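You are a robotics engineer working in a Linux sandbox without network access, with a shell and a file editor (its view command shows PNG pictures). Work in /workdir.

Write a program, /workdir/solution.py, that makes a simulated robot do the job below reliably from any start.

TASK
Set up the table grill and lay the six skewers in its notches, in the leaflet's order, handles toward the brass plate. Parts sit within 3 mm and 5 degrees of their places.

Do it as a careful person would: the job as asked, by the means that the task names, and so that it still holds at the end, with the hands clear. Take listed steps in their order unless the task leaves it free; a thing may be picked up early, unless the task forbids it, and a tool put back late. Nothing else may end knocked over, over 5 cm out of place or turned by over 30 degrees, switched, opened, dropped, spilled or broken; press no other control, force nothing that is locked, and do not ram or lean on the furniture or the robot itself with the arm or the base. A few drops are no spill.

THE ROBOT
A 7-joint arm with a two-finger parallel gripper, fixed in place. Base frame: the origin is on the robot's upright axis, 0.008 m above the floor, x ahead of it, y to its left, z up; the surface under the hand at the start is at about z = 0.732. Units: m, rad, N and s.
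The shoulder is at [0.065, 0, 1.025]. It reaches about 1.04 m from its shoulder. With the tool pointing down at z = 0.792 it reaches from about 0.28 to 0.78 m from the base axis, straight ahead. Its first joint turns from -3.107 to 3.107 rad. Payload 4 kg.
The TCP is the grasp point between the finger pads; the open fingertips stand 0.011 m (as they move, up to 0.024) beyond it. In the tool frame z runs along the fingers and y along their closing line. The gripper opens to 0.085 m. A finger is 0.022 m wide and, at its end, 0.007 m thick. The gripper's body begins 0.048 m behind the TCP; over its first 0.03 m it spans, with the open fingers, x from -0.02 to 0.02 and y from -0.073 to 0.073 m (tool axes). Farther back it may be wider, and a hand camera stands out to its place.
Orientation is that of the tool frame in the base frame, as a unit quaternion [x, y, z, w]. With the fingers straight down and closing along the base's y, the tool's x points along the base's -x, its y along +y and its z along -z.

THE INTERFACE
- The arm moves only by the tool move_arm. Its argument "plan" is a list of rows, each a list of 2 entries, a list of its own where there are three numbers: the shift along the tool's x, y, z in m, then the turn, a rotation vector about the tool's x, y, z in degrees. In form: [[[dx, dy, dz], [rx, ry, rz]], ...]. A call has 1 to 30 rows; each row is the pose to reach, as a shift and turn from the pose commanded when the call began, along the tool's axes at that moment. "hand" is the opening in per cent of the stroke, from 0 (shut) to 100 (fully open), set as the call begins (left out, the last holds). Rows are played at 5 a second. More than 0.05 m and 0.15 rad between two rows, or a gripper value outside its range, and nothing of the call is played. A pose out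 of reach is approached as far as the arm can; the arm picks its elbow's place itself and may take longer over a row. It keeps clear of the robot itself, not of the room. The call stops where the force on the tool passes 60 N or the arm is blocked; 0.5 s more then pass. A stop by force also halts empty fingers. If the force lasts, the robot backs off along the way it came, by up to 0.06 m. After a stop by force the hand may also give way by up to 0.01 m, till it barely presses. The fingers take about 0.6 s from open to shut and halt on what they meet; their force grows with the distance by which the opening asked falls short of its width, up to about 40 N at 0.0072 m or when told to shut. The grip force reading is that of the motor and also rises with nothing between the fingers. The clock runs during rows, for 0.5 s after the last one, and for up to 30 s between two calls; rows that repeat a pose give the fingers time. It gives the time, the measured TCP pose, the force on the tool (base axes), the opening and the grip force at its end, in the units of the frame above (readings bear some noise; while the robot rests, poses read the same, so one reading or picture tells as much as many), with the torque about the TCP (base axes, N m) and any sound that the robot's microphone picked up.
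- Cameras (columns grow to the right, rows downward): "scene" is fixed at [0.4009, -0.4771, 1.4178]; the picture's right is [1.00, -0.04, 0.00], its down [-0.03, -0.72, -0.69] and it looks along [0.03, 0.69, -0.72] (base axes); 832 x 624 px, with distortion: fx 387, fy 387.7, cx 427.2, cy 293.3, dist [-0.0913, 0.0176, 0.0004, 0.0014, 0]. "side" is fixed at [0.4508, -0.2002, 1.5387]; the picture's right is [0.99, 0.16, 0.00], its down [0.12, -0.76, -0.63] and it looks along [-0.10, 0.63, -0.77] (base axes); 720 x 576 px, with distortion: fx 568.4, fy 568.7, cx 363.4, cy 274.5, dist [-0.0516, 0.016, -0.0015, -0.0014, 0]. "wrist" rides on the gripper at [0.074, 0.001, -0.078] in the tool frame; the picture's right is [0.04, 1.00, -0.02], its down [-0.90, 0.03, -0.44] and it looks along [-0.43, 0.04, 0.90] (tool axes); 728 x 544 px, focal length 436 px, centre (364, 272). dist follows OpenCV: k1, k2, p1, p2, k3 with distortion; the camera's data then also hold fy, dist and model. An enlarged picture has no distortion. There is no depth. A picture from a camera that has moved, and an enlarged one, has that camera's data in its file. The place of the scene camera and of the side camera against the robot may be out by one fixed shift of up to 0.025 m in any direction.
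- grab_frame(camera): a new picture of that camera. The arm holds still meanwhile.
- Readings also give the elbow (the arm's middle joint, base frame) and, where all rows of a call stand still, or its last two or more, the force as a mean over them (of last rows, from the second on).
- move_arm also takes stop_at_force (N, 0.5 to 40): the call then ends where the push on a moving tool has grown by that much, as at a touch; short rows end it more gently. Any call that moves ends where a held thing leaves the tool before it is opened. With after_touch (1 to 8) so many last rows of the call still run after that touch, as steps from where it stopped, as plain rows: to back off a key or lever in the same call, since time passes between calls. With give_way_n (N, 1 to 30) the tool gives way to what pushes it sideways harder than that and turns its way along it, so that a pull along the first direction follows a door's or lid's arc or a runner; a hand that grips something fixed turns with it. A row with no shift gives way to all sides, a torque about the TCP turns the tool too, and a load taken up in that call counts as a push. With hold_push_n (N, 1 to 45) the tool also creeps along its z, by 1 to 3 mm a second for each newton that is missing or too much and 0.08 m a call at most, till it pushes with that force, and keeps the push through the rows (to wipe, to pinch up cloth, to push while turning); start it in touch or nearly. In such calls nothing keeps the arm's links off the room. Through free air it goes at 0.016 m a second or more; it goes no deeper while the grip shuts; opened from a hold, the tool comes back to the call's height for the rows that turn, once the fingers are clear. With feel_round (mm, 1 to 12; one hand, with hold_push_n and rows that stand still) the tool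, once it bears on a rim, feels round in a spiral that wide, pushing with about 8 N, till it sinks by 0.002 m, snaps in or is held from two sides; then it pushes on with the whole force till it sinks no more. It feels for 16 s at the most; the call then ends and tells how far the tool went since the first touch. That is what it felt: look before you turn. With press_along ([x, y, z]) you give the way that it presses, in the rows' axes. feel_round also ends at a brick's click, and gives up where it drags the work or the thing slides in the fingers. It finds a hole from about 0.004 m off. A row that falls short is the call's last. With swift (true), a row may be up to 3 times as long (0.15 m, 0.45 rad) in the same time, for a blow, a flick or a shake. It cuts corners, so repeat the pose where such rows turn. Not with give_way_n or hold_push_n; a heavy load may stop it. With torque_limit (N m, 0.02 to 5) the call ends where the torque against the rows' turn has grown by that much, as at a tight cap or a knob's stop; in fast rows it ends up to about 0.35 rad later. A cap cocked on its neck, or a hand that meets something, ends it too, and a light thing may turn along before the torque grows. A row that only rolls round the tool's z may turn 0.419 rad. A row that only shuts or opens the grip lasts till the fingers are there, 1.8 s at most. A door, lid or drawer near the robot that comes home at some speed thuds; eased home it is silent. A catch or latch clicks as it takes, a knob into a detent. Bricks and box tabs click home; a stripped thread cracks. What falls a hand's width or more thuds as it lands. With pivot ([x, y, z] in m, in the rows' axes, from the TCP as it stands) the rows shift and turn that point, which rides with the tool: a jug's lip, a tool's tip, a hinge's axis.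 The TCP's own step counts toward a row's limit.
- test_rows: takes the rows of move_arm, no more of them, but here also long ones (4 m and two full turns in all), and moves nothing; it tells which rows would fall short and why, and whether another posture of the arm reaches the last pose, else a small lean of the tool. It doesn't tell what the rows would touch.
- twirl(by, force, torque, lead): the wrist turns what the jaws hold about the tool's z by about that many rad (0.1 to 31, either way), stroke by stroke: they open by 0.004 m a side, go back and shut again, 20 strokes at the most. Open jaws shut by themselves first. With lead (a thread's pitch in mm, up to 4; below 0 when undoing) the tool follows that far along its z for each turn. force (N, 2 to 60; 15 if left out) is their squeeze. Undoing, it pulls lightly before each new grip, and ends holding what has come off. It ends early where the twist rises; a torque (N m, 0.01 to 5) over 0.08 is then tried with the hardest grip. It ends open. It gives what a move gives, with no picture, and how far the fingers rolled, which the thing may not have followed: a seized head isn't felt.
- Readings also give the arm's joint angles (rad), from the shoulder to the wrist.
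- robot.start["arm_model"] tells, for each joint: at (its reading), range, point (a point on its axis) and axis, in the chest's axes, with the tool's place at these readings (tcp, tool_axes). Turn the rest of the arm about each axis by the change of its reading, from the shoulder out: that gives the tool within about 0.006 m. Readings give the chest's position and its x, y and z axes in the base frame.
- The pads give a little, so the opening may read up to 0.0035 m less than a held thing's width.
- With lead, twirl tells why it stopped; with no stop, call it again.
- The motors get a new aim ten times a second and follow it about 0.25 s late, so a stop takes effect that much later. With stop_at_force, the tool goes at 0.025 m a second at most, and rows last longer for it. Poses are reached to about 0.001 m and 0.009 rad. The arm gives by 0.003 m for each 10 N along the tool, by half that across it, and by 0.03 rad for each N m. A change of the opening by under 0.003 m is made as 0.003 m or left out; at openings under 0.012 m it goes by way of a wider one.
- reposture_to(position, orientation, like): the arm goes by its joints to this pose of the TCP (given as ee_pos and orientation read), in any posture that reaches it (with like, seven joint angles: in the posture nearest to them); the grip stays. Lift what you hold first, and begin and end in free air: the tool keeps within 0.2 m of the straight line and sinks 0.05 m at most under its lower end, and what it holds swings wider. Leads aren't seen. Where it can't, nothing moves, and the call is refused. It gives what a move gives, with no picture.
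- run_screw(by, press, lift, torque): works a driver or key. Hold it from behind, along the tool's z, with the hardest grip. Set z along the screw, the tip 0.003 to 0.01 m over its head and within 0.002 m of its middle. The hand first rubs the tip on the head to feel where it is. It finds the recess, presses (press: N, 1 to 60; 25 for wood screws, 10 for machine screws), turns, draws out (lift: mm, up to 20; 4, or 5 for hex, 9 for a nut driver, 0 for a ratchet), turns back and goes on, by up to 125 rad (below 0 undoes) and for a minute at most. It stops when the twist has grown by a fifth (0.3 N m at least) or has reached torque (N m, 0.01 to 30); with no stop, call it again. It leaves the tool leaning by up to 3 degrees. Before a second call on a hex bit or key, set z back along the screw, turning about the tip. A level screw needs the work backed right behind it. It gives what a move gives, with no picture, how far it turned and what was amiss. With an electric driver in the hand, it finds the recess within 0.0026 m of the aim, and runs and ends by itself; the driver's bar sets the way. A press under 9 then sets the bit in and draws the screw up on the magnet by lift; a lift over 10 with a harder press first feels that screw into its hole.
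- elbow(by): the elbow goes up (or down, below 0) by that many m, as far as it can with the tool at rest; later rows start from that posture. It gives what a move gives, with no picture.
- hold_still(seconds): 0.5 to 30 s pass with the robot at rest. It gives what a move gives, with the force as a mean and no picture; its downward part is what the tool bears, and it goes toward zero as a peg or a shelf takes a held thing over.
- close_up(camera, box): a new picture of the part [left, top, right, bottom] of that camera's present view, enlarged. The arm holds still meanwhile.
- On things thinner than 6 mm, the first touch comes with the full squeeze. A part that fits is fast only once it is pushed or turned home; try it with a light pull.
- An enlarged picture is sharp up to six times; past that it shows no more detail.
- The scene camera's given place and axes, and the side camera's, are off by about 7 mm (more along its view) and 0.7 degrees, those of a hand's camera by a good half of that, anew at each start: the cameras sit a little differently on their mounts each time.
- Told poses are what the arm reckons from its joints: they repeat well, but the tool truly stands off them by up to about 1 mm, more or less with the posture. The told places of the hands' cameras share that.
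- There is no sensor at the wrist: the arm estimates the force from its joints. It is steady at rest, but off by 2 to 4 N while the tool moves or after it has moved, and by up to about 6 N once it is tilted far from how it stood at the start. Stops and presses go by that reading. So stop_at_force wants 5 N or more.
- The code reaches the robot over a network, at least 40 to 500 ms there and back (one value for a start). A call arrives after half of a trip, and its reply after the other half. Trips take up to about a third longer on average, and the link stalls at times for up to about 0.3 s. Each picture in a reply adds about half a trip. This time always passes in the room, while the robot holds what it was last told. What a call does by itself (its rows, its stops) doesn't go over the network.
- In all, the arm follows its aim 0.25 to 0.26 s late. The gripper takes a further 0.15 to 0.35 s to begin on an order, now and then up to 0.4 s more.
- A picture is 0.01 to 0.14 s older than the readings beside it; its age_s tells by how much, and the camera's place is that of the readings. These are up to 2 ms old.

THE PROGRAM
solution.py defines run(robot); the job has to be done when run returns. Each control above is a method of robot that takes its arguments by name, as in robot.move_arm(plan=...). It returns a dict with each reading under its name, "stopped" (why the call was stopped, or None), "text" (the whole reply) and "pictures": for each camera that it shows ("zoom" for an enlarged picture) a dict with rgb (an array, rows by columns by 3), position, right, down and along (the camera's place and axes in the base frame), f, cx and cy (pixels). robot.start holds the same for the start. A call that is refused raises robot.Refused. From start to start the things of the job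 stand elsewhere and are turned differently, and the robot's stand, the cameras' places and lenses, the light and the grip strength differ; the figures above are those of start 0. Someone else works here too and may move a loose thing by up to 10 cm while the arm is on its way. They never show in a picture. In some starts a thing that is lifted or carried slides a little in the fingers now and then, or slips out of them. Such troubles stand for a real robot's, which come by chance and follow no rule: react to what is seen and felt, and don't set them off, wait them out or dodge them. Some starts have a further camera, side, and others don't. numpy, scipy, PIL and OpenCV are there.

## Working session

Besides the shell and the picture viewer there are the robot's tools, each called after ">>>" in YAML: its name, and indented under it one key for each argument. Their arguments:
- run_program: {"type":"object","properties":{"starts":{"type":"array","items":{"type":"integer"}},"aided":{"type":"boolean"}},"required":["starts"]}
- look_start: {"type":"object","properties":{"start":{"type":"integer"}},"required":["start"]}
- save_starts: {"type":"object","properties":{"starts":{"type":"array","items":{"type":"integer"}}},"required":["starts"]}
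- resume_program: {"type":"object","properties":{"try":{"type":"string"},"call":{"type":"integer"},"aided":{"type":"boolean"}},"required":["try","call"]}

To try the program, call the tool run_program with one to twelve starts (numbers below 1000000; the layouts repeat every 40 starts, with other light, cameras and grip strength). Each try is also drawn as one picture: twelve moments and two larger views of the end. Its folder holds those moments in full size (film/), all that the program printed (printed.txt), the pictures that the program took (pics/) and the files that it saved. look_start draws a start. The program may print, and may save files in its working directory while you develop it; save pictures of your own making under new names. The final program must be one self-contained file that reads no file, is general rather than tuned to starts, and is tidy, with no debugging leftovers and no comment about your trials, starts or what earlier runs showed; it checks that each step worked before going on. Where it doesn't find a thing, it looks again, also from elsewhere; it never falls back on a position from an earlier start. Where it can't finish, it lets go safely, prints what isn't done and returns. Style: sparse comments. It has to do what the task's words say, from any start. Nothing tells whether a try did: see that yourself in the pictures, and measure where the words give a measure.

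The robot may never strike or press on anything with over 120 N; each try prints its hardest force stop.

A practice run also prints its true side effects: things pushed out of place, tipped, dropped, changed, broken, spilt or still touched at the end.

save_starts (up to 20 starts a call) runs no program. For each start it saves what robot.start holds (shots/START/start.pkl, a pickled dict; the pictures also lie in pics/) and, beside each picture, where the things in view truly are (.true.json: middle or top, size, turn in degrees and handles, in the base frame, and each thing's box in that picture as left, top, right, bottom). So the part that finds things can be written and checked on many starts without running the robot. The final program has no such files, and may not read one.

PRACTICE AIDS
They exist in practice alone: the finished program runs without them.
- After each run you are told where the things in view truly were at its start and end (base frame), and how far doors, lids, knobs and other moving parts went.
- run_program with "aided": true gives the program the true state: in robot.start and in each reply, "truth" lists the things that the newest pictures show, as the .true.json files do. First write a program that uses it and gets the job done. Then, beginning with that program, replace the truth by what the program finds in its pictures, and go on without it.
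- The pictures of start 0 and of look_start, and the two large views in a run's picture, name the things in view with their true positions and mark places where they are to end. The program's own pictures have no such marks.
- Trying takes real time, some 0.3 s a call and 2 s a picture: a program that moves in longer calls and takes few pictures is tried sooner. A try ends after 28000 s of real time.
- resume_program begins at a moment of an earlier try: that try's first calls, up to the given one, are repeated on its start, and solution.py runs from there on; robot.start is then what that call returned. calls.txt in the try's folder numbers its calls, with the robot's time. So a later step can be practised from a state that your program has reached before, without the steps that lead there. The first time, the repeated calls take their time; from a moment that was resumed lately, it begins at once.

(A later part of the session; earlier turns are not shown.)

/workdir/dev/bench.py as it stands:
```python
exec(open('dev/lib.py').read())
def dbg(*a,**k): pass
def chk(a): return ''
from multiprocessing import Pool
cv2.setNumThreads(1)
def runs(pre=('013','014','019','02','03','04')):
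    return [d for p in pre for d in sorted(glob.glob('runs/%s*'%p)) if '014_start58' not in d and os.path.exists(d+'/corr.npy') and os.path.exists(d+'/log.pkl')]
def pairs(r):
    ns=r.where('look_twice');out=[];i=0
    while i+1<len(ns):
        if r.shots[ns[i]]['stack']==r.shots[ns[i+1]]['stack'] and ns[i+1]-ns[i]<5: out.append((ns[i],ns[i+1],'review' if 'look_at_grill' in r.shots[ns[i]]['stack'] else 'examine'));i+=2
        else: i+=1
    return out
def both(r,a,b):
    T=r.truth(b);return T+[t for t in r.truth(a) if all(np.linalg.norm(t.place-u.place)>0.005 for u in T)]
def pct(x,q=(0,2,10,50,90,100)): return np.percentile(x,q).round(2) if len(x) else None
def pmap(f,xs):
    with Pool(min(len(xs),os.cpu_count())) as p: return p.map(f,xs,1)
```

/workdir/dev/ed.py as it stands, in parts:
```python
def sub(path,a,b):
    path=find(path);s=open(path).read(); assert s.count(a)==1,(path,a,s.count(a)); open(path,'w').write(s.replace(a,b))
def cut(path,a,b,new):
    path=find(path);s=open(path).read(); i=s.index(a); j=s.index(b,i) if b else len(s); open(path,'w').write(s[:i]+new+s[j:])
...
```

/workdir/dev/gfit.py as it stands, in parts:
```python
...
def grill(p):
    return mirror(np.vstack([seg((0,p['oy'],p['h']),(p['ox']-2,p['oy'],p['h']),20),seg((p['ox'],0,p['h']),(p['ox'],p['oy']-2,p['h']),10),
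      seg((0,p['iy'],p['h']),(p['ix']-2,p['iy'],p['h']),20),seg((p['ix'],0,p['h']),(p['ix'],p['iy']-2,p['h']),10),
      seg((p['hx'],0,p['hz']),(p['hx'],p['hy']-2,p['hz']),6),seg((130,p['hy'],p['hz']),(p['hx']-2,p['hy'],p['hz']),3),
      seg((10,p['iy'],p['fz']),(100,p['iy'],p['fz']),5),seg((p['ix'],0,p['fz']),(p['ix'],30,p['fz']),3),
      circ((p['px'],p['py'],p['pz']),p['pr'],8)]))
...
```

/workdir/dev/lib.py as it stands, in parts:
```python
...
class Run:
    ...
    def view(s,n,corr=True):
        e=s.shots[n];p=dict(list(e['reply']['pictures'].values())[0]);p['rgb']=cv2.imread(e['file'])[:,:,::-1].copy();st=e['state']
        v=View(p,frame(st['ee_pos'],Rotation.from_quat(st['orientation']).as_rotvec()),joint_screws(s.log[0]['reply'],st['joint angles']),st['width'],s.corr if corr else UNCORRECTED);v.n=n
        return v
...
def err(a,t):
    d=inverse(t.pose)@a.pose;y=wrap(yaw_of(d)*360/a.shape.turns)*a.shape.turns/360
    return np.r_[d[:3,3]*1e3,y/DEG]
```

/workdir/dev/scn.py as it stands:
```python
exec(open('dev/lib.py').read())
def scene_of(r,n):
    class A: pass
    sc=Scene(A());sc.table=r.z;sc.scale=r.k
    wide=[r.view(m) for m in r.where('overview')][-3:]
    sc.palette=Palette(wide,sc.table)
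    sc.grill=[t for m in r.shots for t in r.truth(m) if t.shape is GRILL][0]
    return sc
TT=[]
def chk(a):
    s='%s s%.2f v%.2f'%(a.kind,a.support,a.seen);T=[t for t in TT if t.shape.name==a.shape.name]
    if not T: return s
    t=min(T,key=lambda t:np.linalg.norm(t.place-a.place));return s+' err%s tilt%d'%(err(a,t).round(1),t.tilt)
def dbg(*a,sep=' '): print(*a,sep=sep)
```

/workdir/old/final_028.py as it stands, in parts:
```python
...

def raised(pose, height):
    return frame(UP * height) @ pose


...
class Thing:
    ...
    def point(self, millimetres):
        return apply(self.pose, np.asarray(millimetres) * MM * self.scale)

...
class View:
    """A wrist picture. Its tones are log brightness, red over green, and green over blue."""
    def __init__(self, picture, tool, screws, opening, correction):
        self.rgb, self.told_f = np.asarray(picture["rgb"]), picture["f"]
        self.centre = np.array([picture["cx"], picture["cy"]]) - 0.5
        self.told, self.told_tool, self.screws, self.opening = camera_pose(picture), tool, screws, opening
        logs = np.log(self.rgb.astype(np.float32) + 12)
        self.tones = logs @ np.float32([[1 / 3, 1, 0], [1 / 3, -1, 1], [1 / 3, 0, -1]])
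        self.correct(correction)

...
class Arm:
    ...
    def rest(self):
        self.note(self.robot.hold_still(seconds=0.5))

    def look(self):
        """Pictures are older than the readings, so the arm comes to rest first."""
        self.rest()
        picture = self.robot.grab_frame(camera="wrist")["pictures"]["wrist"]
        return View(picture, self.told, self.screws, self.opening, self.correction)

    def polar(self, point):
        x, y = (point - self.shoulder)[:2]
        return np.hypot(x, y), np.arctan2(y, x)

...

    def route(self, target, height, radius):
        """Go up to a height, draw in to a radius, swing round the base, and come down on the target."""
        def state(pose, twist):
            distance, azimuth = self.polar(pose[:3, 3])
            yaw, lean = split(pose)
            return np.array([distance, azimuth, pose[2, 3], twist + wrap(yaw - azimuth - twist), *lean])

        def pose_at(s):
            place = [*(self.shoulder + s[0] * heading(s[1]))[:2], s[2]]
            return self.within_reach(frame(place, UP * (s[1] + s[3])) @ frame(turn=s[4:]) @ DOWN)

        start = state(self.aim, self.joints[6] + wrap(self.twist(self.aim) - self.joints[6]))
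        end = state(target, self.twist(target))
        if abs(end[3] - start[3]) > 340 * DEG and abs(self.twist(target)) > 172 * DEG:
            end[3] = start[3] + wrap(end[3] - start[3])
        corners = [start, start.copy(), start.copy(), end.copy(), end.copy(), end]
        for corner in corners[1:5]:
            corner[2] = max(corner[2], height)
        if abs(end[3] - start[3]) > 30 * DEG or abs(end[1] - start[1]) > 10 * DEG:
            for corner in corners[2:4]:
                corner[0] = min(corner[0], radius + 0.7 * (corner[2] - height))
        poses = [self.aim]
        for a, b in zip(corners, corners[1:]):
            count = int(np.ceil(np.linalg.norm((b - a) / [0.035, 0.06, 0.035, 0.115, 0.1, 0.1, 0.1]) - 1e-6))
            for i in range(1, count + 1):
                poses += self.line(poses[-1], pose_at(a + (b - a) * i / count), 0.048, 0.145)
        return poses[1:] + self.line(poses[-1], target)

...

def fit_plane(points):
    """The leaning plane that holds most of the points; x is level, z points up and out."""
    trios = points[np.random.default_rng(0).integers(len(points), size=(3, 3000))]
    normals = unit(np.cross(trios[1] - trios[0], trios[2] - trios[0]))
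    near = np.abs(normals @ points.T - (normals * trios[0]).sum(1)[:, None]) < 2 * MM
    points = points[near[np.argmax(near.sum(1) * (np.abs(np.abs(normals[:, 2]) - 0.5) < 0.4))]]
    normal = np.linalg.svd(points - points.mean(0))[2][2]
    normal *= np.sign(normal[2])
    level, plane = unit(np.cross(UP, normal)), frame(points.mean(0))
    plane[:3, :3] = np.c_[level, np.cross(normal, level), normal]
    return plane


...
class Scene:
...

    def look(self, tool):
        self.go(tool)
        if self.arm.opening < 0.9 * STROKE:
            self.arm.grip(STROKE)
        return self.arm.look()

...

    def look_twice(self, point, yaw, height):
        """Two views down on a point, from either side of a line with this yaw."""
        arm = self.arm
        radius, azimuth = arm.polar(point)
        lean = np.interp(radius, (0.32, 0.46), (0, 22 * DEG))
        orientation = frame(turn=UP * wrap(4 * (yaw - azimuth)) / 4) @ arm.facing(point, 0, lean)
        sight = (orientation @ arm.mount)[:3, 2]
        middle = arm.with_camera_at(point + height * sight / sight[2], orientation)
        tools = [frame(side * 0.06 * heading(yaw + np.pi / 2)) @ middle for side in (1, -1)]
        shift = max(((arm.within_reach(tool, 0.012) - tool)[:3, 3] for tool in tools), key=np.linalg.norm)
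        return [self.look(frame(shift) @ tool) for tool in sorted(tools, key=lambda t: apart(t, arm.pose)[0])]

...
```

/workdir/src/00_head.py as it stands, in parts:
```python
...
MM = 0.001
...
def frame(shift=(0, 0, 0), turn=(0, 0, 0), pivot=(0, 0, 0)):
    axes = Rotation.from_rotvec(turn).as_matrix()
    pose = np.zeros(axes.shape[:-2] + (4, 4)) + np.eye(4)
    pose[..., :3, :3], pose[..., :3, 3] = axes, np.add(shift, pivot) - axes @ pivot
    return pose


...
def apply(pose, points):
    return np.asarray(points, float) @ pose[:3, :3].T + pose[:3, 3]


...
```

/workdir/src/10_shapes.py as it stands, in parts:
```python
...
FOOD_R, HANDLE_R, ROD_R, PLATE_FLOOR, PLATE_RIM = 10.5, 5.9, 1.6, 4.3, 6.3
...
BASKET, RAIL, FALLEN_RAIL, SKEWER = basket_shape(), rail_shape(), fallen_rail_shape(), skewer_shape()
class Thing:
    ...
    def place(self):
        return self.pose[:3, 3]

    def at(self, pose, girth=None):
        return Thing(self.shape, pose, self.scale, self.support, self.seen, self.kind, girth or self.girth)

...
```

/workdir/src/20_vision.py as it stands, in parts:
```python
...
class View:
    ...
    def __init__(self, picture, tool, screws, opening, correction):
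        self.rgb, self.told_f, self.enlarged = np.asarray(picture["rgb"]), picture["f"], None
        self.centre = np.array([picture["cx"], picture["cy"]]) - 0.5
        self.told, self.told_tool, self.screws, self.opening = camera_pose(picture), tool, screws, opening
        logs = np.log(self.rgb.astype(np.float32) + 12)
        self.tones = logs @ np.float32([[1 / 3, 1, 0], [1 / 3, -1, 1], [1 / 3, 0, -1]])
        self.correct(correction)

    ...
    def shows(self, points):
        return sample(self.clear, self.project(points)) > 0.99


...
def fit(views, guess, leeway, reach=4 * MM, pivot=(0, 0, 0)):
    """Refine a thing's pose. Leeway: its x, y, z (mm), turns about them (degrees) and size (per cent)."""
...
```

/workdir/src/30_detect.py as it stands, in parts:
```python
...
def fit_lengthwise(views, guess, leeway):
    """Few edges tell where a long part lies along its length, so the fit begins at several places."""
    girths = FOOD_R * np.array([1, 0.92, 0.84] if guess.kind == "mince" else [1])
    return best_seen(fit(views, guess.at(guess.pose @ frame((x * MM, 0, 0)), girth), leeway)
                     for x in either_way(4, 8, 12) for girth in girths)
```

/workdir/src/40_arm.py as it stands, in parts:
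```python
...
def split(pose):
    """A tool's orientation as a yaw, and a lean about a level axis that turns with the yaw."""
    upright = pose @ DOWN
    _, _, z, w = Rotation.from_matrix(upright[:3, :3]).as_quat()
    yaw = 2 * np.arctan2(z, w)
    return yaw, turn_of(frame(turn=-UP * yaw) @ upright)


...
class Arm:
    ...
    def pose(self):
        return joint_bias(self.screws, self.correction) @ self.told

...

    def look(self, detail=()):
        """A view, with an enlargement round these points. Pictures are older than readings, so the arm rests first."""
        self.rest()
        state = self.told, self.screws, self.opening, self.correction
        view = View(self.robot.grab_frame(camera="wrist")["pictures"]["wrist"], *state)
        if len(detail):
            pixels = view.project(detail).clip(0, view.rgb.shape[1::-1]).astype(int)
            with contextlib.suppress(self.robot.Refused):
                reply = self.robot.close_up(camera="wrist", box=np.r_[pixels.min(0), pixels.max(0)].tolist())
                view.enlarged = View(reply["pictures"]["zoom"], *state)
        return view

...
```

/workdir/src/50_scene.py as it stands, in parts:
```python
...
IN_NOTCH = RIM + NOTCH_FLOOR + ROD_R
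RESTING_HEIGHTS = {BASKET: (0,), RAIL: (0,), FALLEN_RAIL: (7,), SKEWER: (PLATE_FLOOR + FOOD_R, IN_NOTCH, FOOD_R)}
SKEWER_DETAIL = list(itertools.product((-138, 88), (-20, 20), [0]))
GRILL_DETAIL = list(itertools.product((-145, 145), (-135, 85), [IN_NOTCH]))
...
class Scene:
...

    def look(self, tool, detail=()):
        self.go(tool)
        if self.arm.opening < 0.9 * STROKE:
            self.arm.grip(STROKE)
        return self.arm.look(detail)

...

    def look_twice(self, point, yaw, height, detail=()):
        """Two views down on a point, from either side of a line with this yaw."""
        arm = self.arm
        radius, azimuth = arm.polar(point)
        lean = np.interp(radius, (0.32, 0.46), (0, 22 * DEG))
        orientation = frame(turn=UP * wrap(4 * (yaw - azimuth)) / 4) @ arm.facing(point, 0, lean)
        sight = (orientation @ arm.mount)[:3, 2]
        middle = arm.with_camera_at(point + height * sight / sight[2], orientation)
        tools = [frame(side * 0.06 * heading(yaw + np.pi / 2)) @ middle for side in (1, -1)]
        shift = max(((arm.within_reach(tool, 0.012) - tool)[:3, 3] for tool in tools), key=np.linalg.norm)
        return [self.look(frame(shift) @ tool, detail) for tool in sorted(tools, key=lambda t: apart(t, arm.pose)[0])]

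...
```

```bash
cd /workdir && cat dev/lib.py && cat dev/lengthwise.py && cat dev/wrap.py && cat dev/build.sh && cat dev/ed.py && ls; ls -d */036* 
```

```text
import sys,pickle,time,json,glob,os
for f in sorted(glob.glob('/workdir/src/*.py')): exec(compile(open(f).read(),f,'exec'))
np.set_printoptions(suppress=True,linewidth=200)
def dbg(*a): print(*a)
def truth_things(T,k=None):
    out=[]
    for t in T or []:
        n=t['name']
        sh=GRILL if n=='table grill' else BASKET if 'basket' in n else RAIL if 'rail' in n else SKEWER if 'skewer' in n else None
        if sh is None: continue
        if sh is SKEWER: P=frame(t['centre'],UP*(t['yaw']+90+180*(t['tilt']>90))*DEG)@frame((0.0255*k,0,0))
        else: P=frame([*t['centre'][:2],t['foot_top_z'][0]],UP*(t['yaw']+90*(sh is BASKET))*DEG)
        out.append(Thing(sh,P,k,kind=n.split()[0] if sh is SKEWER else None));out[-1].tilt=t['tilt'];out[-1].raw=t
    return out
class Run:
    def __init__(s,d):
        if not os.path.isdir(str(d)): d=glob.glob('/workdir/runs/%03d_*'%int(d))[0]
        s.d=d;s.log=pickle.load(open(d+'/log.pkl','rb'))
        files=sorted(f for f in glob.glob(d+'/pics/*.png') if not os.path.basename(f).startswith('000'))
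        s.shots={};st=None;s.k=s.z=None
        for e in s.log:
            if 'ee_pos' in e['reply']: st=e['reply']
            for t in e['reply'].get('truth') or []:
                if t['name']=='table grill' and s.k is None: s.k=t['size'][0]/0.3;s.z=t['foot_top_z'][0]
            if e['name'] in('grab_frame','close_up'):
                s.shots[e['n']]=dict(e,state=st,file=files[len(s.shots)] if len(s.shots)<len(files) else None)
        s.corr=None
        if os.path.exists(d+'/corr.npy'): s.corr=np.r_[np.load(d+'/corr.npy'),np.zeros(5)][:12]
        if os.path.exists(d+'/corr2.npy'): s.corr=np.load(d+'/corr2.npy')
    def view(s,n,corr=True):
        e=s.shots[n];p=dict(list(e['reply']['pictures'].values())[0]);p['rgb']=cv2.imread(e['file'])[:,:,::-1].copy();st=e['state']
        v=View(p,frame(st['ee_pos'],Rotation.from_quat(st['orientation']).as_rotvec()),joint_screws(s.log[0]['reply'],st['joint angles']),st['width'],s.corr if corr else UNCORRECTED);v.n=n
        return v
    def truth(s,n): return truth_things(s.log[[e['n'] for e in s.log].index(n)]['reply'].get('truth'),s.k)
    def where(s,name): return [n for n,e in s.shots.items() if name in e['stack']]
def draw(v,things,zoom=1,mask=True,crop=None,gamma=0.75):
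    im=(255*(v.rgb[:,:,::-1]/255)**gamma).astype(np.uint8)
    if mask: cv2.drawContours(im,cv2.findContours(v.clear.astype(np.uint8),cv2.RETR_LIST,cv2.CHAIN_APPROX_SIMPLE)[0],-1,(255,128,0),1)
    im=cv2.resize(im,None,fx=zoom,fy=zoom,interpolation=cv2.INTER_CUBIC)
    for j,t in enumerate(things):
        P=apply(t.pose,t.shape.points*t.scale);T=t.shape.tangents@t.pose[:3,:3].T
        P=P+unit(np.cross(T,P-v.pose[:3,3]))*(t.shape.radius*t.scale)[:,None]
        for u in (v.project(P)+0.5)*zoom-0.5:
            if np.abs(u).max()<1e4: cv2.circle(im,tuple(np.round(u*16).astype(int)),16,[(0,255,0),(0,0,255),(255,0,255),(0,255,255)][j%4],-1,cv2.LINE_AA,4)
    if crop is not None:
        u=(v.project(crop[0])*zoom).astype(int);w,h=crop[1:]
        x=np.clip(u[0]-w//2,0,im.shape[1]-w);y=np.clip(u[1]-h//2,0,im.shape[0]-h);im=im[y:y+h,x:x+w].copy()
    cv2.putText(im,str(getattr(v,'n','')),(5,22),0,0.7,(0,255,255),2)
    return im
def sheet(ims,cols,w=None,out='/workdir/view/a.jpg'):
    if w: ims=[cv2.resize(i,(w,w*i.shape[0]//i.shape[1]),interpolation=cv2.INTER_AREA) for i in ims]
    ims=list(ims)
    while len(ims)%cols: ims.append(ims[0]*0)
    cv2.imwrite(out,np.vstack([np.hstack(ims[i:i+cols]) for i in range(0,len(ims),cols)]))
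def err(a,t):
    d=inverse(t.pose)@a.pose;y=wrap(yaw_of(d)*360/a.shape.turns)*a.shape.turns/360
    return np.r_[d[:3,3]*1e3,y/DEG]
import re,sys,glob,numpy as np,collections
D=collections.defaultdict(list)
for a in sys.argv[1:]:
  for f in glob.glob('runs/%s*/dbg.txt'%a):
    g=None;seen=set();slid=False;yaw=0
    for l in open(f):
        m=re.match(r'\[\d+\] grill grill.*err\[(.*?)\]',l)
        if m: g=np.array(m[1].split(),float)
        m=re.match(r'\[\d+\] == (skewer \d)',l)
        if m: seen.discard(m[1]);slid=False
        if 'SLID' in l: slid=True
        m=re.search(r'grasp cost \S+ yaw (\S+)',l)
        if m: yaw=abs(int(m[1]))>90
        m=re.match(r'\[\d+\] review (skewer \d) \((\w+)\) \[(.*?)\].* s(\S+) v.*err\[(.*?)\]',l)
        if m and m[1] not in seen:
            seen.add(m[1]);est=float(m[3].split()[0]);e=np.array(m[5].split(),float)
            if abs(e[:2]).max()<6:
                row=(est,e[0]-g[1],est-e[0]+g[1]);D[m[2]].append(row);D['slid %d yaw %d'%(slid,yaw)].append(row)
for k in sorted(D):
    A=np.array(D[k]);print('%-14s n%3d  est %+.2f±%.2f  review error %+.2f±%.2f  true %+.2f±%.2f  max %.1f'%(k,len(A),*np.c_[A.mean(0),A.std(0)].ravel(),abs(A[:,2]).max()))


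# ---- dev wrapper
import pickle as _pickle, time as _time, sys as _sys
_run = run
def truth_things(T,k=None):
    out=[]
    for t in T or []:
        n=t['name']
        sh=GRILL if n=='table grill' else BASKET if 'basket' in n else RAIL if 'rail' in n else SKEWER if 'skewer' in n else None
        if sh is None: continue
        if sh is SKEWER: P=frame(t['centre'],UP*(t['yaw']+90+180*(t['tilt']>90))*DEG)@frame((0.0255*k,0,0))
        else: P=frame([*t['centre'][:2],t['foot_top_z'][0]],UP*(t['yaw']+90*(sh is BASKET))*DEG)
        out.append(Thing(sh,P,k,kind=n.split()[0] if sh is SKEWER else None));out[-1].tilt=t['tilt'];out[-1].raw=t
    return out
def chk(a):
    s = '%s s%.2f v%.2f' % (a.kind, a.support, a.seen)
    T = [t for t in truth_things(_L.truth, _L.k or 1) if t.shape.name == a.shape.name] 
    T += [t for t in _L.old if t.shape.name == a.shape.name and all(np.linalg.norm(u.place - a.place) > 0.03 for u in T)]
    if not T: return s + ' @%s' % np.r_[a.place * 1e3, yaw_of(a.pose) / DEG].round(1)
    t = min(T, key=lambda t: np.linalg.norm(t.place - a.place))
    d = inverse(t.pose) @ a.pose; y = wrap(yaw_of(d) * 360 / a.shape.turns) * a.shape.turns / 360
    return s + ' err%s%s%s' % (np.r_[d[:3, 3] * 1e3, y / DEG].round(1), ' tilt%d' % t.tilt if t.tilt else '', '' if t.kind == a.kind else ' WRONG KIND')
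class _Log:
    def __init__(s, robot):
        s._r = robot; s.start = robot.start; s.Refused = robot.Refused; s.log = []; s.n = 0; s.truth = s.k = None; s.old = []; s.lines = []
        s._add('start', {}, robot.start)
    def _add(s, name, kw, r):
        f = _sys._getframe(2); st = []
        while f and f.f_code.co_name != 'run': st.append(f.f_code.co_name); f = f.f_back
        e = {k: v for k, v in r.items() if k != 'pictures'}
        e['pictures'] = {k: {a: b for a, b in v.items() if a != 'rgb'} for k, v in r.get('pictures', {}).items()}
        s.log.append(dict(name=name, kw=kw, reply=e, stack=[x for x in st[::-1] if x[0] != '<'], n=s.n, t=_time.time()))
        if r.get('truth'):
            s.truth = r['truth']
            for t in s.truth:
                if t['name'] == 'table grill' and not s.k: s.k = t['size'][0] / 0.3
            if s.n < 35 and s.k and e['pictures']: s.old += truth_things(s.truth, s.k)
        if r.get('stopped'): s.lines.append('[%d] STOP %s %s' % (s.n, r['stopped'][:70], s.log[-1]['stack'][-4:]))
        for l in r.get('text', '').split('\n'):
            if 'sound' in l or 'heard' in l: s.lines.append('[%d] SOUND %s' % (s.n, l[:200]))
    def __getattr__(s, name):
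        def call(**kw):
            s.n += 1
            try: r = getattr(s._r, name)(**kw)
            except s.Refused as e: s.n -= 1; dbg('REFUSED', name, e); raise
            s._add(name, kw, r); return r
        return call
def dbg(*a, sep=' '): _L.lines.append(('[%d] ' % _L.n + sep.join(map(str, a))).replace('np.float64', ''))
def run(robot):
    global _L
    _L = _Log(robot); t = _time.time(); c = _time.process_time()
    np.set_printoptions(suppress=True, linewidth=200)
    _cal = calibrate
    def _save(views):
        r = _cal(views); np.save('corr.npy', r[0]); return r
    globals()['calibrate'] = _save
    try: _run(_L)
    finally:
        _pickle.dump(_L.log, open('log.pkl', 'wb'))
        open('dbg.txt', 'w').write('\n'.join(_L.lines) + '\n')
        print('real %.0f s, cpu %.0f s, %d calls' % (_time.time() - t, _time.process_time() - c, _L.n))
#!/bin/bash
cd /workdir
if [ "$1" = final ]; then cat src/*.py | grep -v '^\s*dbg(' > solution.py; else cat src/*.py dev/wrap.py > solution.py; fi
python -m pyflakes solution.py 2>/dev/null; python -c "import ast;ast.parse(open('solution.py').read())"
def sub(path,a,b):
    path=find(path);s=open(path).read(); assert s.count(a)==1,(path,a,s.count(a)); open(path,'w').write(s.replace(a,b))
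def cut(path,a,b,new):
    path=find(path);s=open(path).read(); i=s.index(a); j=s.index(b,i) if b else len(s); open(path,'w').write(s[:i]+new+s[j:])
def find(p):
    import glob
    return p if '/' in p else glob.glob('/workdir/src/*%s.py'%p)[0]
dev
old
pics
runs
shots
solution.py
src
start0
view
runs/036_start1026
runs/036_start117
runs/036_start120
runs/036_start162
runs/036_start165
runs/036_start168
runs/036_start170
runs/036_start88
```

```bash
cd /workdir && cat dev/t_seek.py; cat dev/t_plan.py; cat dev/d.sh; cat dev/sum.py
```

```text
exec(open('dev/bench.py').read());exec(open('dev/scn.py').read().split('\n',1)[1])
def dbg(*a,**k): pass
def placed_of(sc,T):
    G=inverse(sc.grill.pose);out={}
    for i,t in enumerate(T):
        p=apply(G,t.place)/MM/sc.scale
        if t.shape is SKEWER and abs(p[1])<4 and np.abs(NOTCHES-p[0]).min()<3 and abs(p[2]-92.3)<4: out[i]=t
        if t.shape is RAIL and abs(p[0])<4 and abs(abs(p[1])-PIN_Y)<4 and abs(p[2]-RIM)<4: out[i]=t
        if t.shape is BASKET and abs(abs(p[0])-BAY_X)<4 and abs(p[1])<4: out[i]=t
    return out
def one(job):
    d,a,b,kind=job;r=Run(d);sc=scene_of(r,b);T=both(r,a,b);TT[:]=T;sc.placed=placed_of(sc,T);sc.slack=float(os.environ.get('SLACK',0))
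    views=[r.view(a),r.view(b)];t0=time.time();F=sc.seek(views,kind)
    L=[t for i,t in enumerate(T) if t.kind==kind and i not in sc.placed]
    false=[f for f in F if not any(np.linalg.norm(f.place-t.place)<(0.008 if t.tilt<20 else 0.06) for t in L)]
    vis=lambda t:np.mean([v.shows(apply(t.pose,t.shape.points*t.scale)).mean() for v in views[:1]])
    miss=[t for t in L if vis(t)>0.75 and not any(np.linalg.norm(f.place-t.place)<0.06 for f in F)]
    if false or miss: print(d[5:],b,kind,'FALSE',[chk(f) for f in false],'MISS',[(round(vis(t),2),t.tilt) for t in miss],flush=True)
    return len(F)-len(false),len(false),len(miss),time.time()-t0
jobs=[]
for arg in sys.argv[1:]:
    d,lo,hi,kind,step=arg.split(':');r=Run('runs/'+d)
    jobs+=[('runs/'+d,a,b,k) for a,b,w in [p for p in pairs(r) if int(lo)<=p[1]<=int(hi)][::int(step)] for k in kind.split(',')]
R=np.array(pmap(one,jobs));print(len(R),'true/false/miss/time',R.sum(0))
__name__='x';exec(open('dev/lay.py').read())
class R: pass
last=[]
def dbg(*a): last[:]=a
def setup(i):
    r=R();r.start=pickle.load(open('shots/%d/start.pkl'%i,'rb'));job=Job(r);sc=job.scene;arm=job.arm
    T=layout(i);g=[t for t in T if t['name']=='table grill'][0];k=g['size'][0]/0.3;sc.table=g['foot_top_z'][0];sc.scale=k
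    th=truth_things(T,k)
    for t in th: t.support=1
    sc.grill=[t for t in th if t.shape is GRILL][0];sc.loose=[t for t in th if t.shape is not GRILL]
    az=arm.polar(sc.grill.place)[1]
    sc.leaflet=Thing(LEAFLET,frame(sc.grill.place+0.2*heading(az)+0.14*UP,UP*(az-np.pi/2))@frame(turn=(60*DEG,0,0))@frame((0.135,-0.082,0)),0.41)
    arm.unfold=lambda:None;sc.survey=lambda:['mince','chicken','pepper']*2
    job.prepare();return job
def tryit(job,t,grip,slot):
    sc=job.scene;due=slot.due(sc.grill).pose;e=slot.entry*MM*sc.scale
    g,goal=choose_grasp(sc,t,grip,[due@frame(turn=UP*a*DEG) for a in range(0,360,t.shape.turns)],e)
    if not g: return 'FAIL'
    tool=choose_tilt(job.arm,g,goal,e,sc.obstacles(t))[1]
    if g.cost>17:
        for P in (t.pose@g.hold,tool):
            o=min(sc.obstacles(t),key=lambda o:o.distance(apply(P,hand_points(g.opening))).min());d=o.distance(apply(P,hand_points(g.opening)))
            print('    ',slot.name,o.kind,'%.1f'%(d.min()*1e3),hand_points(g.opening)[d.argmin()],'strain %.1f'%strain(job.arm,P))
    allg.append((t.kind,g.cost,np.arcsin(-g.hold[0,2])/DEG,(g.opening-g.width)*1e3,g.pivot[0]*1e3,np.arcsin(g.hold[1,2])/DEG))
    return '%s:%.0f/%.0f/%.0f'%(t.kind[0],g.cost,np.arcsin(-g.hold[0,2])/DEG,np.arccos(min(1,(tool@inverse(g.settled))[2,2]))/DEG)
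allg=[]
for i in map(int,sys.argv[1:]) if sys.argv[1:] else range(40):
    job=setup(i);sc=job.scene;out=[];t0=time.time()
    for t in sc.loose:
        if os.environ.get('FLIP') and t.shape is SKEWER and t.pose[:3,0]@t.place>0: t.pose=t.pose@frame(turn=UP*np.pi,pivot=(-0.0255*sc.scale,0,0))
    for slot in job.slots:
        t=min((t for t in sc.loose if t.kind==slot.kind),key=lambda t:np.linalg.norm(t.place-slot.due(sc.grill).pose[:3,3]))
        if slot.name=='rail 2':
            lying = Slot("tabs", FALLEN_RAIL, "rail", (0, 0, FLOOR + TAB_TOP + 7), 90 - 90 * -job.far_side, 5)
            u=Thing(RAIL,lying.due(sc.grill).pose@frame((0, -13 * MM * sc.scale, 0), (-np.pi / 2, 0, 0)),sc.scale)
            out.append('['+tryit(job,u,CORNER_GRIP,Slot("tabs", RAIL, "rail", (0, 0, FLOOR + TAB_TOP), 0, 5))+']')
        out.append(tryit(job,t,GRIPS[t.shape],slot));sc.loose.remove(t);sc.placed[slot]=t.at(slot.due(sc.grill).pose)
    if any('FAIL' in o or int(o.split(':')[1].split('/')[0])>13 for o in out): print(i,'%.0fs'%(time.time()-t0),' '.join(o for o in out if 'FAIL' in o or int(o.split(':')[1].split('/')[0])>13))
A=np.array([g[1:] for g in allg if g[0] in ('mince','chicken','pepper')]);print(np.percentile(A,[0,10,50,90,100],axis=0).round(1).T)
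#!/bin/bash
# d.sh run from to [grep -v pattern]
awk -F'[][]' -v a=$2 -v b=$3 '{ if (substr($0,1,1)=="[") p=($2+0>=a && $2+0<=b); if (p) print}' /workdir/runs/$1/dbg.txt | grep -v "${4:-^$}" | sed 's/  */ /g; s/stopped in //; s/the force on the tool changed by as much as was aske\?/force/' | cut -c1-150
exec(open('dev/lib.py').read())
import re
def score(T,k):
    g=[t for t in T if t['name']=='table grill']
    if not g: return 'no grill'
    g=g[0];G=inverse(frame([*g['centre'][:2],g['centre'][2]-0.0431*k],UP*g['yaw']*DEG))
    P=[(t['name'],apply(G,t['centre'])*1e3,t['yaw']-g['yaw']+180*(t.get('tilt',0)>90 and 'skewer' in t['name'])) for t in T if 'centre' in t and 'yaw' in t]
    b=sorted([p[1] for p in P if 'basket' in p[0] and abs(p[1][1])<10 and abs(p[1][0])<80],key=lambda p:p[0])
    want=[('basket',(-BAY_X,0,51),180),('basket',(BAY_X,0,51),180),('rail',(0,PIN_Y,87.7),180),('rail',(0,-PIN_Y,87.7),180)]+[(n,(x,-25.5,92.3),360) for n,x in zip(['mince','chicken','pepper']*2,NOTCHES)]
    m=[]
    for n,w,turn in want:
        w=np.array(w)*k;c=[p for p in P if n in p[0]]
        if not c: m.append(None);continue
        p=min(c,key=lambda p:np.linalg.norm(p[1]-w));m.append((n,w,p[1],(p[2]+turn/2)%turn-turn/2))
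    good=[x for x in m if x and np.linalg.norm(x[2]-x[1])<6]
    rigid=[x for x in good if x[0] in('basket','rail')]
    a=np.clip(sum(x[1][0]*x[2][1]-x[1][1]*x[2][0] for x in rigid)/max(1,sum(x[1][:2]@x[1][:2] for x in rigid)),-.5*DEG,.5*DEG)
    out=[];ok=True
    for x in m:
        if not x: out.append('unseen');ok=False;continue
        e=apply(frame(turn=-UP*a),x[2])-x[1];bad=np.linalg.norm(e)>3 or abs(x[3])>5;ok&=not bad
        out.append(('%.1f'%np.linalg.norm(e) if x[0] in('basket','rail') or abs(e[0])>1.5 or abs(e[2])>1.5 else '%+.1f'%e[1])+'!'*int(bad))
    return ('OK  ' if ok else 'FAIL')+' '+' '.join(out)
if __name__=='__main__':
  for d in sorted(sum([glob.glob('runs/%s*'%a) for a in sys.argv[1:]],[])):
    r=Run(d);T=[e['reply']['truth'] for e in r.log if e['reply'].get('truth')];D=open(d+'/dbg.txt').read()
    S=[]
    for T1 in T[::-1][:12]: S+=[t for t in T1 if 'centre' in t and not any(u['name']==t['name'] and np.linalg.norm(np.subtract(u['centre'],t['centre']))<0.02 for u in S)]
    for T1 in T[::-1]:
        if sum('basket' in u['name'] for u in S)<2: S+=[t for t in T1 if 'basket' in t['name'] and not any(np.linalg.norm(np.subtract(u['centre'],t['centre']))<0.02 for u in S)]
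    print(d[5:],score(S,r.k) if T else '','| %d calls %.0fs'%(r.log[-1]['n'],[e['reply']['clock'] for e in r.log if 'clock' in e['reply']][-1]))
    def low(p): v=[float(x) for x in re.findall(p+r'.*? s(\d\.\d\d)',D)];return '%.2f'%min(v) if v else '-'
    if os.environ.get('LOW'): print('   low: still',low('still there'),'hand',low('in hand'),'chk',low('check grill'),'grill',low(r'\] grill grill'),'| grip',' '.join('%s%.0f'%(a[0],float(b)) for a,b in re.findall(r'== skewer . \((\w+)\)(?:(?!==).)*?width \S+ (\S+)',D,re.S)))
    ev=[]
    for l in D.split('\n'):
        if re.search('TROUBLE|SLID|NOT IN|REFUSED|SOUND|FALLEN|STOP(?!.*left the tool)',l): ev.append(re.sub(r"stopped in row (\d+): the force.*(approach|lower|put_back|slide).*",r'\2',' '.join(l.split())).replace('TROUBLE ','').replace(' out of the fingers','')[:48])
    if ev: print('    ',' '.join(ev[:24]))
```

```bash
cd /workdir && cat dev/bench.py dev/scn.py; python dev/lengthwise.py 024 025 026 032 036; dev/d.sh 036_start162 165 330 | head -70
```

```text
exec(open('dev/lib.py').read())
def dbg(*a,**k): pass
def chk(a): return ''
from multiprocessing import Pool
cv2.setNumThreads(1)
def runs(pre=('013','014','019','02','03','04')):
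    return [d for p in pre for d in sorted(glob.glob('runs/%s*'%p)) if '014_start58' not in d and os.path.exists(d+'/corr.npy') and os.path.exists(d+'/log.pkl')]
def pairs(r):
    ns=r.where('look_twice');out=[];i=0
    while i+1<len(ns):
        if r.shots[ns[i]]['stack']==r.shots[ns[i+1]]['stack'] and ns[i+1]-ns[i]<5: out.append((ns[i],ns[i+1],'review' if 'look_at_grill' in r.shots[ns[i]]['stack'] else 'examine'));i+=2
        else: i+=1
    return out
def both(r,a,b):
    T=r.truth(b);return T+[t for t in r.truth(a) if all(np.linalg.norm(t.place-u.place)>0.005 for u in T)]
def pct(x,q=(0,2,10,50,90,100)): return np.percentile(x,q).round(2) if len(x) else None
def pmap(f,xs):
    with Pool(min(len(xs),os.cpu_count())) as p: return p.map(f,xs,1)
exec(open('dev/lib.py').read())
def scene_of(r,n):
    class A: pass
    sc=Scene(A());sc.table=r.z;sc.scale=r.k
    wide=[r.view(m) for m in r.where('overview')][-3:]
    sc.palette=Palette(wide,sc.table)
    sc.grill=[t for m in r.shots for t in r.truth(m) if t.shape is GRILL][0]
    return sc
TT=[]
def chk(a):
    s='%s s%.2f v%.2f'%(a.kind,a.support,a.seen);T=[t for t in TT if t.shape.name==a.shape.name]
    if not T: return s
    t=min(T,key=lambda t:np.linalg.norm(t.place-a.place));return s+' err%s tilt%d'%(err(a,t).round(1),t.tilt)
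def dbg(*a,sep=' '): print(*a,sep=sep)
chicken        n 97  est -0.17±0.70  review error -0.03±0.68  true -0.14±0.95  max 3.4
mince          n101  est -0.28±0.95  review error +0.19±0.61  true -0.47±1.01  max 3.9
pepper         n 98  est -0.44±0.79  review error +0.02±0.63  true -0.46±0.91  max 2.8
slid 0 yaw 0   n176  est -0.18±0.71  review error +0.03±0.68  true -0.21±0.88  max 2.4
slid 0 yaw 1   n 68  est -0.40±0.86  review error +0.19±0.60  true -0.59±0.81  max 3.1
slid 1 yaw 0   n 36  est -0.48±1.20  review error -0.03±0.59  true -0.45±1.51  max 3.9
slid 1 yaw 1   n 16  est -0.72±0.66  review error +0.04±0.61  true -0.77±0.65  max 1.9
[171] TROUBLE it slipped out of the fingers
[180] grill grill s0.88 v1.00 err[0.6 0.7 1.3 0.2]
[180] review rail 1 [-0.1 0.1 0.1] [0. 0.1 0. ] rail s0.92 v1.00 err[0.1 0.4 1.1 0.2]
[180] review rail 2 [ 7.6 3.1 -0.1] [ 0. -1.5 0.3] rail s0.41 v1.00 err[ 8.1 -107.2 0.9 0.5]
[186] examine rail s0.32 v1.00 err[ -2.6 -18.5 -10.6 0.5] tilt90
[186] seek
 rail s0.98 v1.00 err[0.7 0.9 7.2 0.4] tilt90
[192] examine rail s0.98 v1.00 err[0.6 0.7 7.2 0.4] tilt90
[192] == rail 2 FALLEN rail s0.98 v1.00 err[0.6 0.7 7.2 0.4] tilt90
[192] grasp cost 0.3 yaw 0 [0. 0.] [ 0. 0. 21.] 45
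[196] still there rail s0.98 v0.79 err[0.1 0.6 7.2 0.4] tilt90
[199] still there rail s0.97 v0.54 err[0.1 0.4 7.2 0.5] tilt90
[200] width 0.0252 33.8 [ 0.2 -0.1 0.2]
[205] in hand [-0. -0.2 0.2] [-0. -0.2 -0.1] rail s0.96 v0.44 err[-0.1 -0.5 8.2 -0.1] tilt90 33.5
[205] check grill grill s0.90 v0.40 err[0.4 1.2 1.3 0.1]
[209] in hand [-0.2 -0.3 -0.1] [-0. -0.1 -0. ] rail s0.98 v0.44 err[ 0.1 -0.8 9.2 -0.1] tilt90 34.4
[213] down [[-0.0, -0.6, 0.2], [-0.0, 0.3, 0.5]] slant 0
[213] gap 0.5
[224] grill grill s0.87 v1.00 err[0.5 0.5 1.3 0.2]
[224] review rail 1 [-0. 0.2 -0.2] [0. 0.1 0. ] rail s0.92 v1.00 err[0.1 0.4 0.9 0.2]
[224] review rail 2 [-5.1 3.1 0.6] [ 0. 2. -0.4] rail s0.40 v1.00 err[ 4.4 51.7 0.6 -0.2] tilt90
[230] examine rail s0.96 v1.00 err[-0.5 -0.4 8.4 -0.1] tilt90
[230] == rail 2 FALLEN rail s0.96 v1.00 err[-0.5 -0.4 8.4 -0.1] tilt90
[230] grasp cost 10.7 yaw 180 [ 0. 50.] [ 0. -10. 21.] 37
[234] still there rail s0.76 v0.60 err[ 0.2 -13.1 6.3 -0.1] tilt90
[237] still there rail s0.82 v0.40 err[ 1. -13.1 6.5 -0.1] tilt90
[238] width 0.0277 33.6 [-0.5 -0.3 0.8]
[240] STOP row 1: the held thing left the tool; the commanded pose is ['carry', 'bring', 'go', 'play']
[250] TROUBLE it slipped out of the fingers
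[259] grill grill s0.85 v1.00 err[0.6 0.8 1.3 0.2]
[259] review rail 1 [-0. 0. 0.1] [0. 0.1 0. ] rail s0.91 v1.00 err[0.2 0.5 1.1 0.3]
[259] review rail 2 [-11.2 3. 1. ] [-0. -0.7 -0. ] rail s0.44 v1.00 err[ 9.1 88.1 24. -0.8] tilt177
[265] examine rail s0.42 v1.00 err[ 7.5 24.1 -49.7 -0.3] tilt177
[265] seek
[271] seek
[271] seek
[277] seek
[277] seek
[283] seek
[283] seek
[289] seek
[289] seek
[295] seek
[295] seek
[301] seek
[301] seek
[307] seek
[307] seek
[313] seek
[313] seek
[319] seek
[319] seek
[325] seek
[325] seek
[325] TROUBLE no such part was found that the hand can take
```

```bash
cd /workdir && cat > dev/t_zoom.py <<'E'
exec(open('dev/bench.py').read());exec(open('dev/scn.py').read().split('\n',1)[1])
def dbg(*a,**k): pass
def one(d):
    r=Run(d);Z=[n for n,e in r.shots.items() if e['name']=='close_up'];out=[]
    P=[(a,b) for a,b in zip(Z[::2],Z[1::2])]
    rev=[p for p in P if 'look_at_grill' in r.shots[p[0]]['stack']][-1:]
    exa=[p for p in P if 'examine' in r.shots[p[0]]['stack']]
    rng=np.random.default_rng(0)
    for a,b in rev+exa:
        plain=[r.view(a-1),r.view(b-1)];zoom=[r.view(a),r.view(b)]
        T=[t for t in both(r,a-1,b-1) if t.shape is SKEWER]
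        for t in T:
            if min(v.shows(apply(t.pose,t.shape.points*t.scale)).mean() for v in zoom)<0.9: continue
            isrev=(a,b) in rev
            h=IN_NOTCH if t.place[2]-r.z>0.05 else PLATE_FLOOR+FOOD_R
            g=t.at(t.pose@frame(rng.normal(size=3)*MM*[1,1,0]))
            p=fit_lengthwise(plain,g,(4,4,3,0,0,2,0))
            z=fit(zoom,p,(4,4,3,0,0,2,0),2*MM)
            q=fit(zoom+plain,p,(4,4,3,0,0,2,0),2*MM)
            out.append((d,isrev,t.kind,*[np.r_[err(x,t),x.support] for x in (p,z,q)]))
    return out
R=sum(pmap(one,sorted(glob.glob('runs/036*'))),[])
for rev in (True,False):
    for j,name in ((3,'plain'),(4,'zoom'),(5,'both')):
        rows=[]
        for d in set(x[0] for x in R):
            A=np.array([x[j] for x in R if x[0]==d and x[1]==rev])
            if len(A)>2: rows.append(A-(np.r_[A.mean(0)[:4],0] if rev else 0))
        A=np.vstack(rows);print('review' if rev else 'examine',name,len(A),A.mean(0).round(2),A.std(0).round(2),abs(A).max(0).round(1))
    for k in ('mince','chicken','pepper'):
        A=np.array([x[4]-x[3] for x in R if x[1]==rev and x[2]==k]);print('  zoom-plain',k,A.mean(0).round(2),A.std(0).round(2),abs(A).max(0).round(1))
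E
time python dev/t_zoom.py
```

```text
review plain 20 [ 0.    0.    0.   -0.    0.71] [0.3  0.76 0.67 0.37 0.04] [0.7 2.1 1.4 0.9 0.8]
review zoom 20 [ 0.    0.    0.   -0.    0.74] [0.29 0.69 0.41 0.4  0.03] [0.6 1.9 0.8 1.2 0.8]
review both 20 [-0.    0.    0.    0.    0.72] [0.28 0.71 0.5  0.42 0.03] [0.5 1.9 1.  1.2 0.8]
  zoom-plain mince [0.13 0.01 0.33 0.07 0.03] [0.24 0.18 0.37 0.16 0.03] [0.7 0.4 1.2 0.4 0.1]
  zoom-plain chicken [ 0.05  0.1  -0.61  0.17  0.06] [0. 0. 0. 0. 0.] [0.1 0.1 0.6 0.2 0.1]
  zoom-plain pepper [-0.06  0.11 -0.03  0.01  0.04] [0.3  0.27 0.46 0.2  0.02] [0.7 0.6 0.9 0.3 0.1]
examine plain 75 [-0.12  0.03 -0.09  0.02  0.72] [0.62 0.62 0.99 0.35 0.04] [3.6 1.8 2.9 1.  0.8]
examine zoom 75 [-0.16  0.05 -0.15  0.05  0.74] [0.56 0.61 0.85 0.35 0.04] [3.1 1.7 2.4 1.  0.8]
examine both 75 [-0.15  0.04 -0.14  0.04  0.73] [0.59 0.62 0.93 0.35 0.04] [3.5 1.9 2.7 1.1 0.8]
  zoom-plain mince [-0.11  0.02 -0.43 -0.01 -0.  ] [0.32 0.12 0.32 0.07 0.03] [0.8 0.4 1.1 0.2 0.1]
  zoom-plain chicken [-0.03  0.04  0.07  0.05  0.02] [0.16 0.2  0.33 0.13 0.03] [0.4 0.5 0.9 0.4 0.1]
  zoom-plain pepper [ 0.01 -0.01  0.08  0.03  0.02] [0.1  0.22 0.35 0.13 0.03] [0.3 0.6 1.1 0.4 0.1]
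real	0m13.397s
user	0m24.009s
sys	0m0.359s
```

```bash
cd /workdir
cat > /tmp/e.py <<'E'
exec(open('dev/ed.py').read())
sub('vision','self.rgb, self.told_f, self.enlarged = np.asarray(picture["rgb"]), picture["f"], None','self.rgb, self.told_f = np.asarray(picture["rgb"]), picture["f"]')
cut('arm','    def look(self, detail=()):','    def polar(','''    def look(self):
        """Pictures are older than the readings beside them, so the arm rests first."""
        self.rest()
        picture = self.robot.grab_frame(camera="wrist")["pictures"]["wrist"]
        return View(picture, self.told, self.screws, self.opening, self.correction)

''')
cut('scene','SKEWER_DETAIL =','\n\ndef fit_plane','')
sub('scene','def look(self, tool, detail=()):','def look(self, tool):')
sub('scene','self.arm.look(detail)','self.arm.look()')
sub('scene','yaw, height, detail=()):','yaw, height):')
sub('scene','@ tool, detail) for','@ tool) for')
sub('scene',''', height,
                                guess.point(SKEWER_DETAIL) if guess.shape is SKEWER and guess.support else ())''',', height)')
sub('scene',''', height,
                                    self.grill.point(GRILL_DETAIL))''',', height)')
E
python /tmp/e.py; cat src/*.py | grep -v '^\s*dbg(' > /tmp/f.py; diff /tmp/f.py old/final_028.py; cat dev/slips.py; python dev/slips.py 02 03 | head -50
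```

```text
655c655
<         """Pictures are older than the readings beside them, so the arm rests first."""
---
>         """Pictures are older than the readings, so the arm comes to rest first."""
820,821c820
< IN_NOTCH = RIM + NOTCH_FLOOR + ROD_R
< RESTING_HEIGHTS = {BASKET: (0,), RAIL: (0,), FALLEN_RAIL: (7,), SKEWER: (PLATE_FLOOR + FOOD_R, IN_NOTCH, FOOD_R)}
---
> RESTING_HEIGHTS = {BASKET: (0,), RAIL: (0,), FALLEN_RAIL: (7,), SKEWER: (PLATE_FLOOR + FOOD_R, FOOD_R)}
1022c1021
<         """Fit a part as resting level at a known height or, where that fits clearly worse, freely in space."""
---
>         """Fit a part as resting level on the table or a plate or, where that fits clearly worse, freely in space."""
1275c1274
<         leeway, margin = (SLID_SKEWER, 0.25) if name == "skewer" else (IN_HAND[name], 0.02)
---
>         leeway, margin = (SLID_SKEWER, 0.1) if name == "skewer" else (IN_HAND[name], 0.02)
1409c1408
<         self.slots += [Slot(f"skewer {i + 1} ({kind})", SKEWER, kind, (NOTCHES[i], 0, IN_NOTCH), 90,
---
>         self.slots += [Slot(f"skewer {i + 1} ({kind})", SKEWER, kind, (NOTCHES[i], 0, RIM + NOTCH_FLOOR + ROD_R), 90,
import pickle,glob,sys,numpy as np
for d in sorted(sum([glob.glob('runs/%s*'%a) for a in sys.argv[1:]],[])):
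    try: L=pickle.load(open(d+'/log.pkl','rb'))
    except Exception: continue
    D=open(d+'/dbg.txt').read();p0=None
    for i,e in enumerate(L):
        r=e['reply']
        if 'take' in e['stack'] and 'ee_pos' in r: p0,t0,w0=np.array(r['ee_pos']),r['clock'],r['width']
        if 'left the tool' in (r.get('stopped') or '') and ('bring' in e['stack'] or 'lower' in e['stack']):
            lost=any('[%d] TROUBLE it slipped'%n in D for n in range(e['n'],e['n']+14))
            if lost: dd=np.array(r['ee_pos'])-p0;print(d[5:],e['n'],e['stack'][-3:-1],'w %.0f'%(w0*1e3),'dt %.1f up %.0f aside %.0f'%(r['clock']-t0,dd[2]*1e3,np.hypot(*dd[:2])*1e3))
020_start50 47 ['bring', 'move'] w 14 dt 1.7 up 30 aside 1
020_start50 207 ['bring', 'go'] w 14 dt 2.9 up 138 aside 8
020_start52 201 ['bring', 'move'] w 20 dt 1.2 up 22 aside 0
020_start56 116 ['bring', 'go'] w 13 dt 3.2 up 153 aside 110
020_start59 167 ['bring', 'move'] w 19 dt 0.9 up 15 aside 1
020_start63 63 ['bring', 'move'] w 14 dt 1.3 up 30 aside 0
020_start63 88 ['bring', 'go'] w 14 dt 3.3 up 137 aside 66
021_start65 117 ['bring', 'move'] w 13 dt 1.3 up 31 aside 0
021_start65 291 ['bring', 'move'] w 19 dt 1.1 up 19 aside 0
021_start68 172 ['bring', 'move'] w 14 dt 1.8 up 30 aside 1
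021_start71 333 ['bring', 'move'] w 19 dt 1.2 up 25 aside 1
024_start48 293 ['bring', 'move'] w 20 dt 0.9 up 6 aside 0
025_start117 326 ['bring', 'move'] w 22 dt 0.9 up 18 aside 1
025_start82 119 ['bring', 'go'] w 14 dt 2.7 up 142 aside 40
025_start85 83 ['bring', 'go'] w 13 dt 3.4 up 129 aside 0
026_start102 150 ['bring', 'move'] w 13 dt 1.5 up 30 aside 0
026_start103 84 ['bring', 'go'] w 14 dt 2.4 up 127 aside 0
026_start106 146 ['bring', 'go'] w 13 dt 2.7 up 123 aside 0
027_start72 206 ['bring', 'go'] w 14 dt 2.2 up 31 aside 0
036_start117 50 ['bring', 'go'] w 14 dt 2.8 up 122 aside 0
036_start162 161 ['bring', 'go'] w 14 dt 2.8 up 122 aside 0
036_start162 240 ['bring', 'go'] w 28 dt 2.0 up 30 aside 1
```

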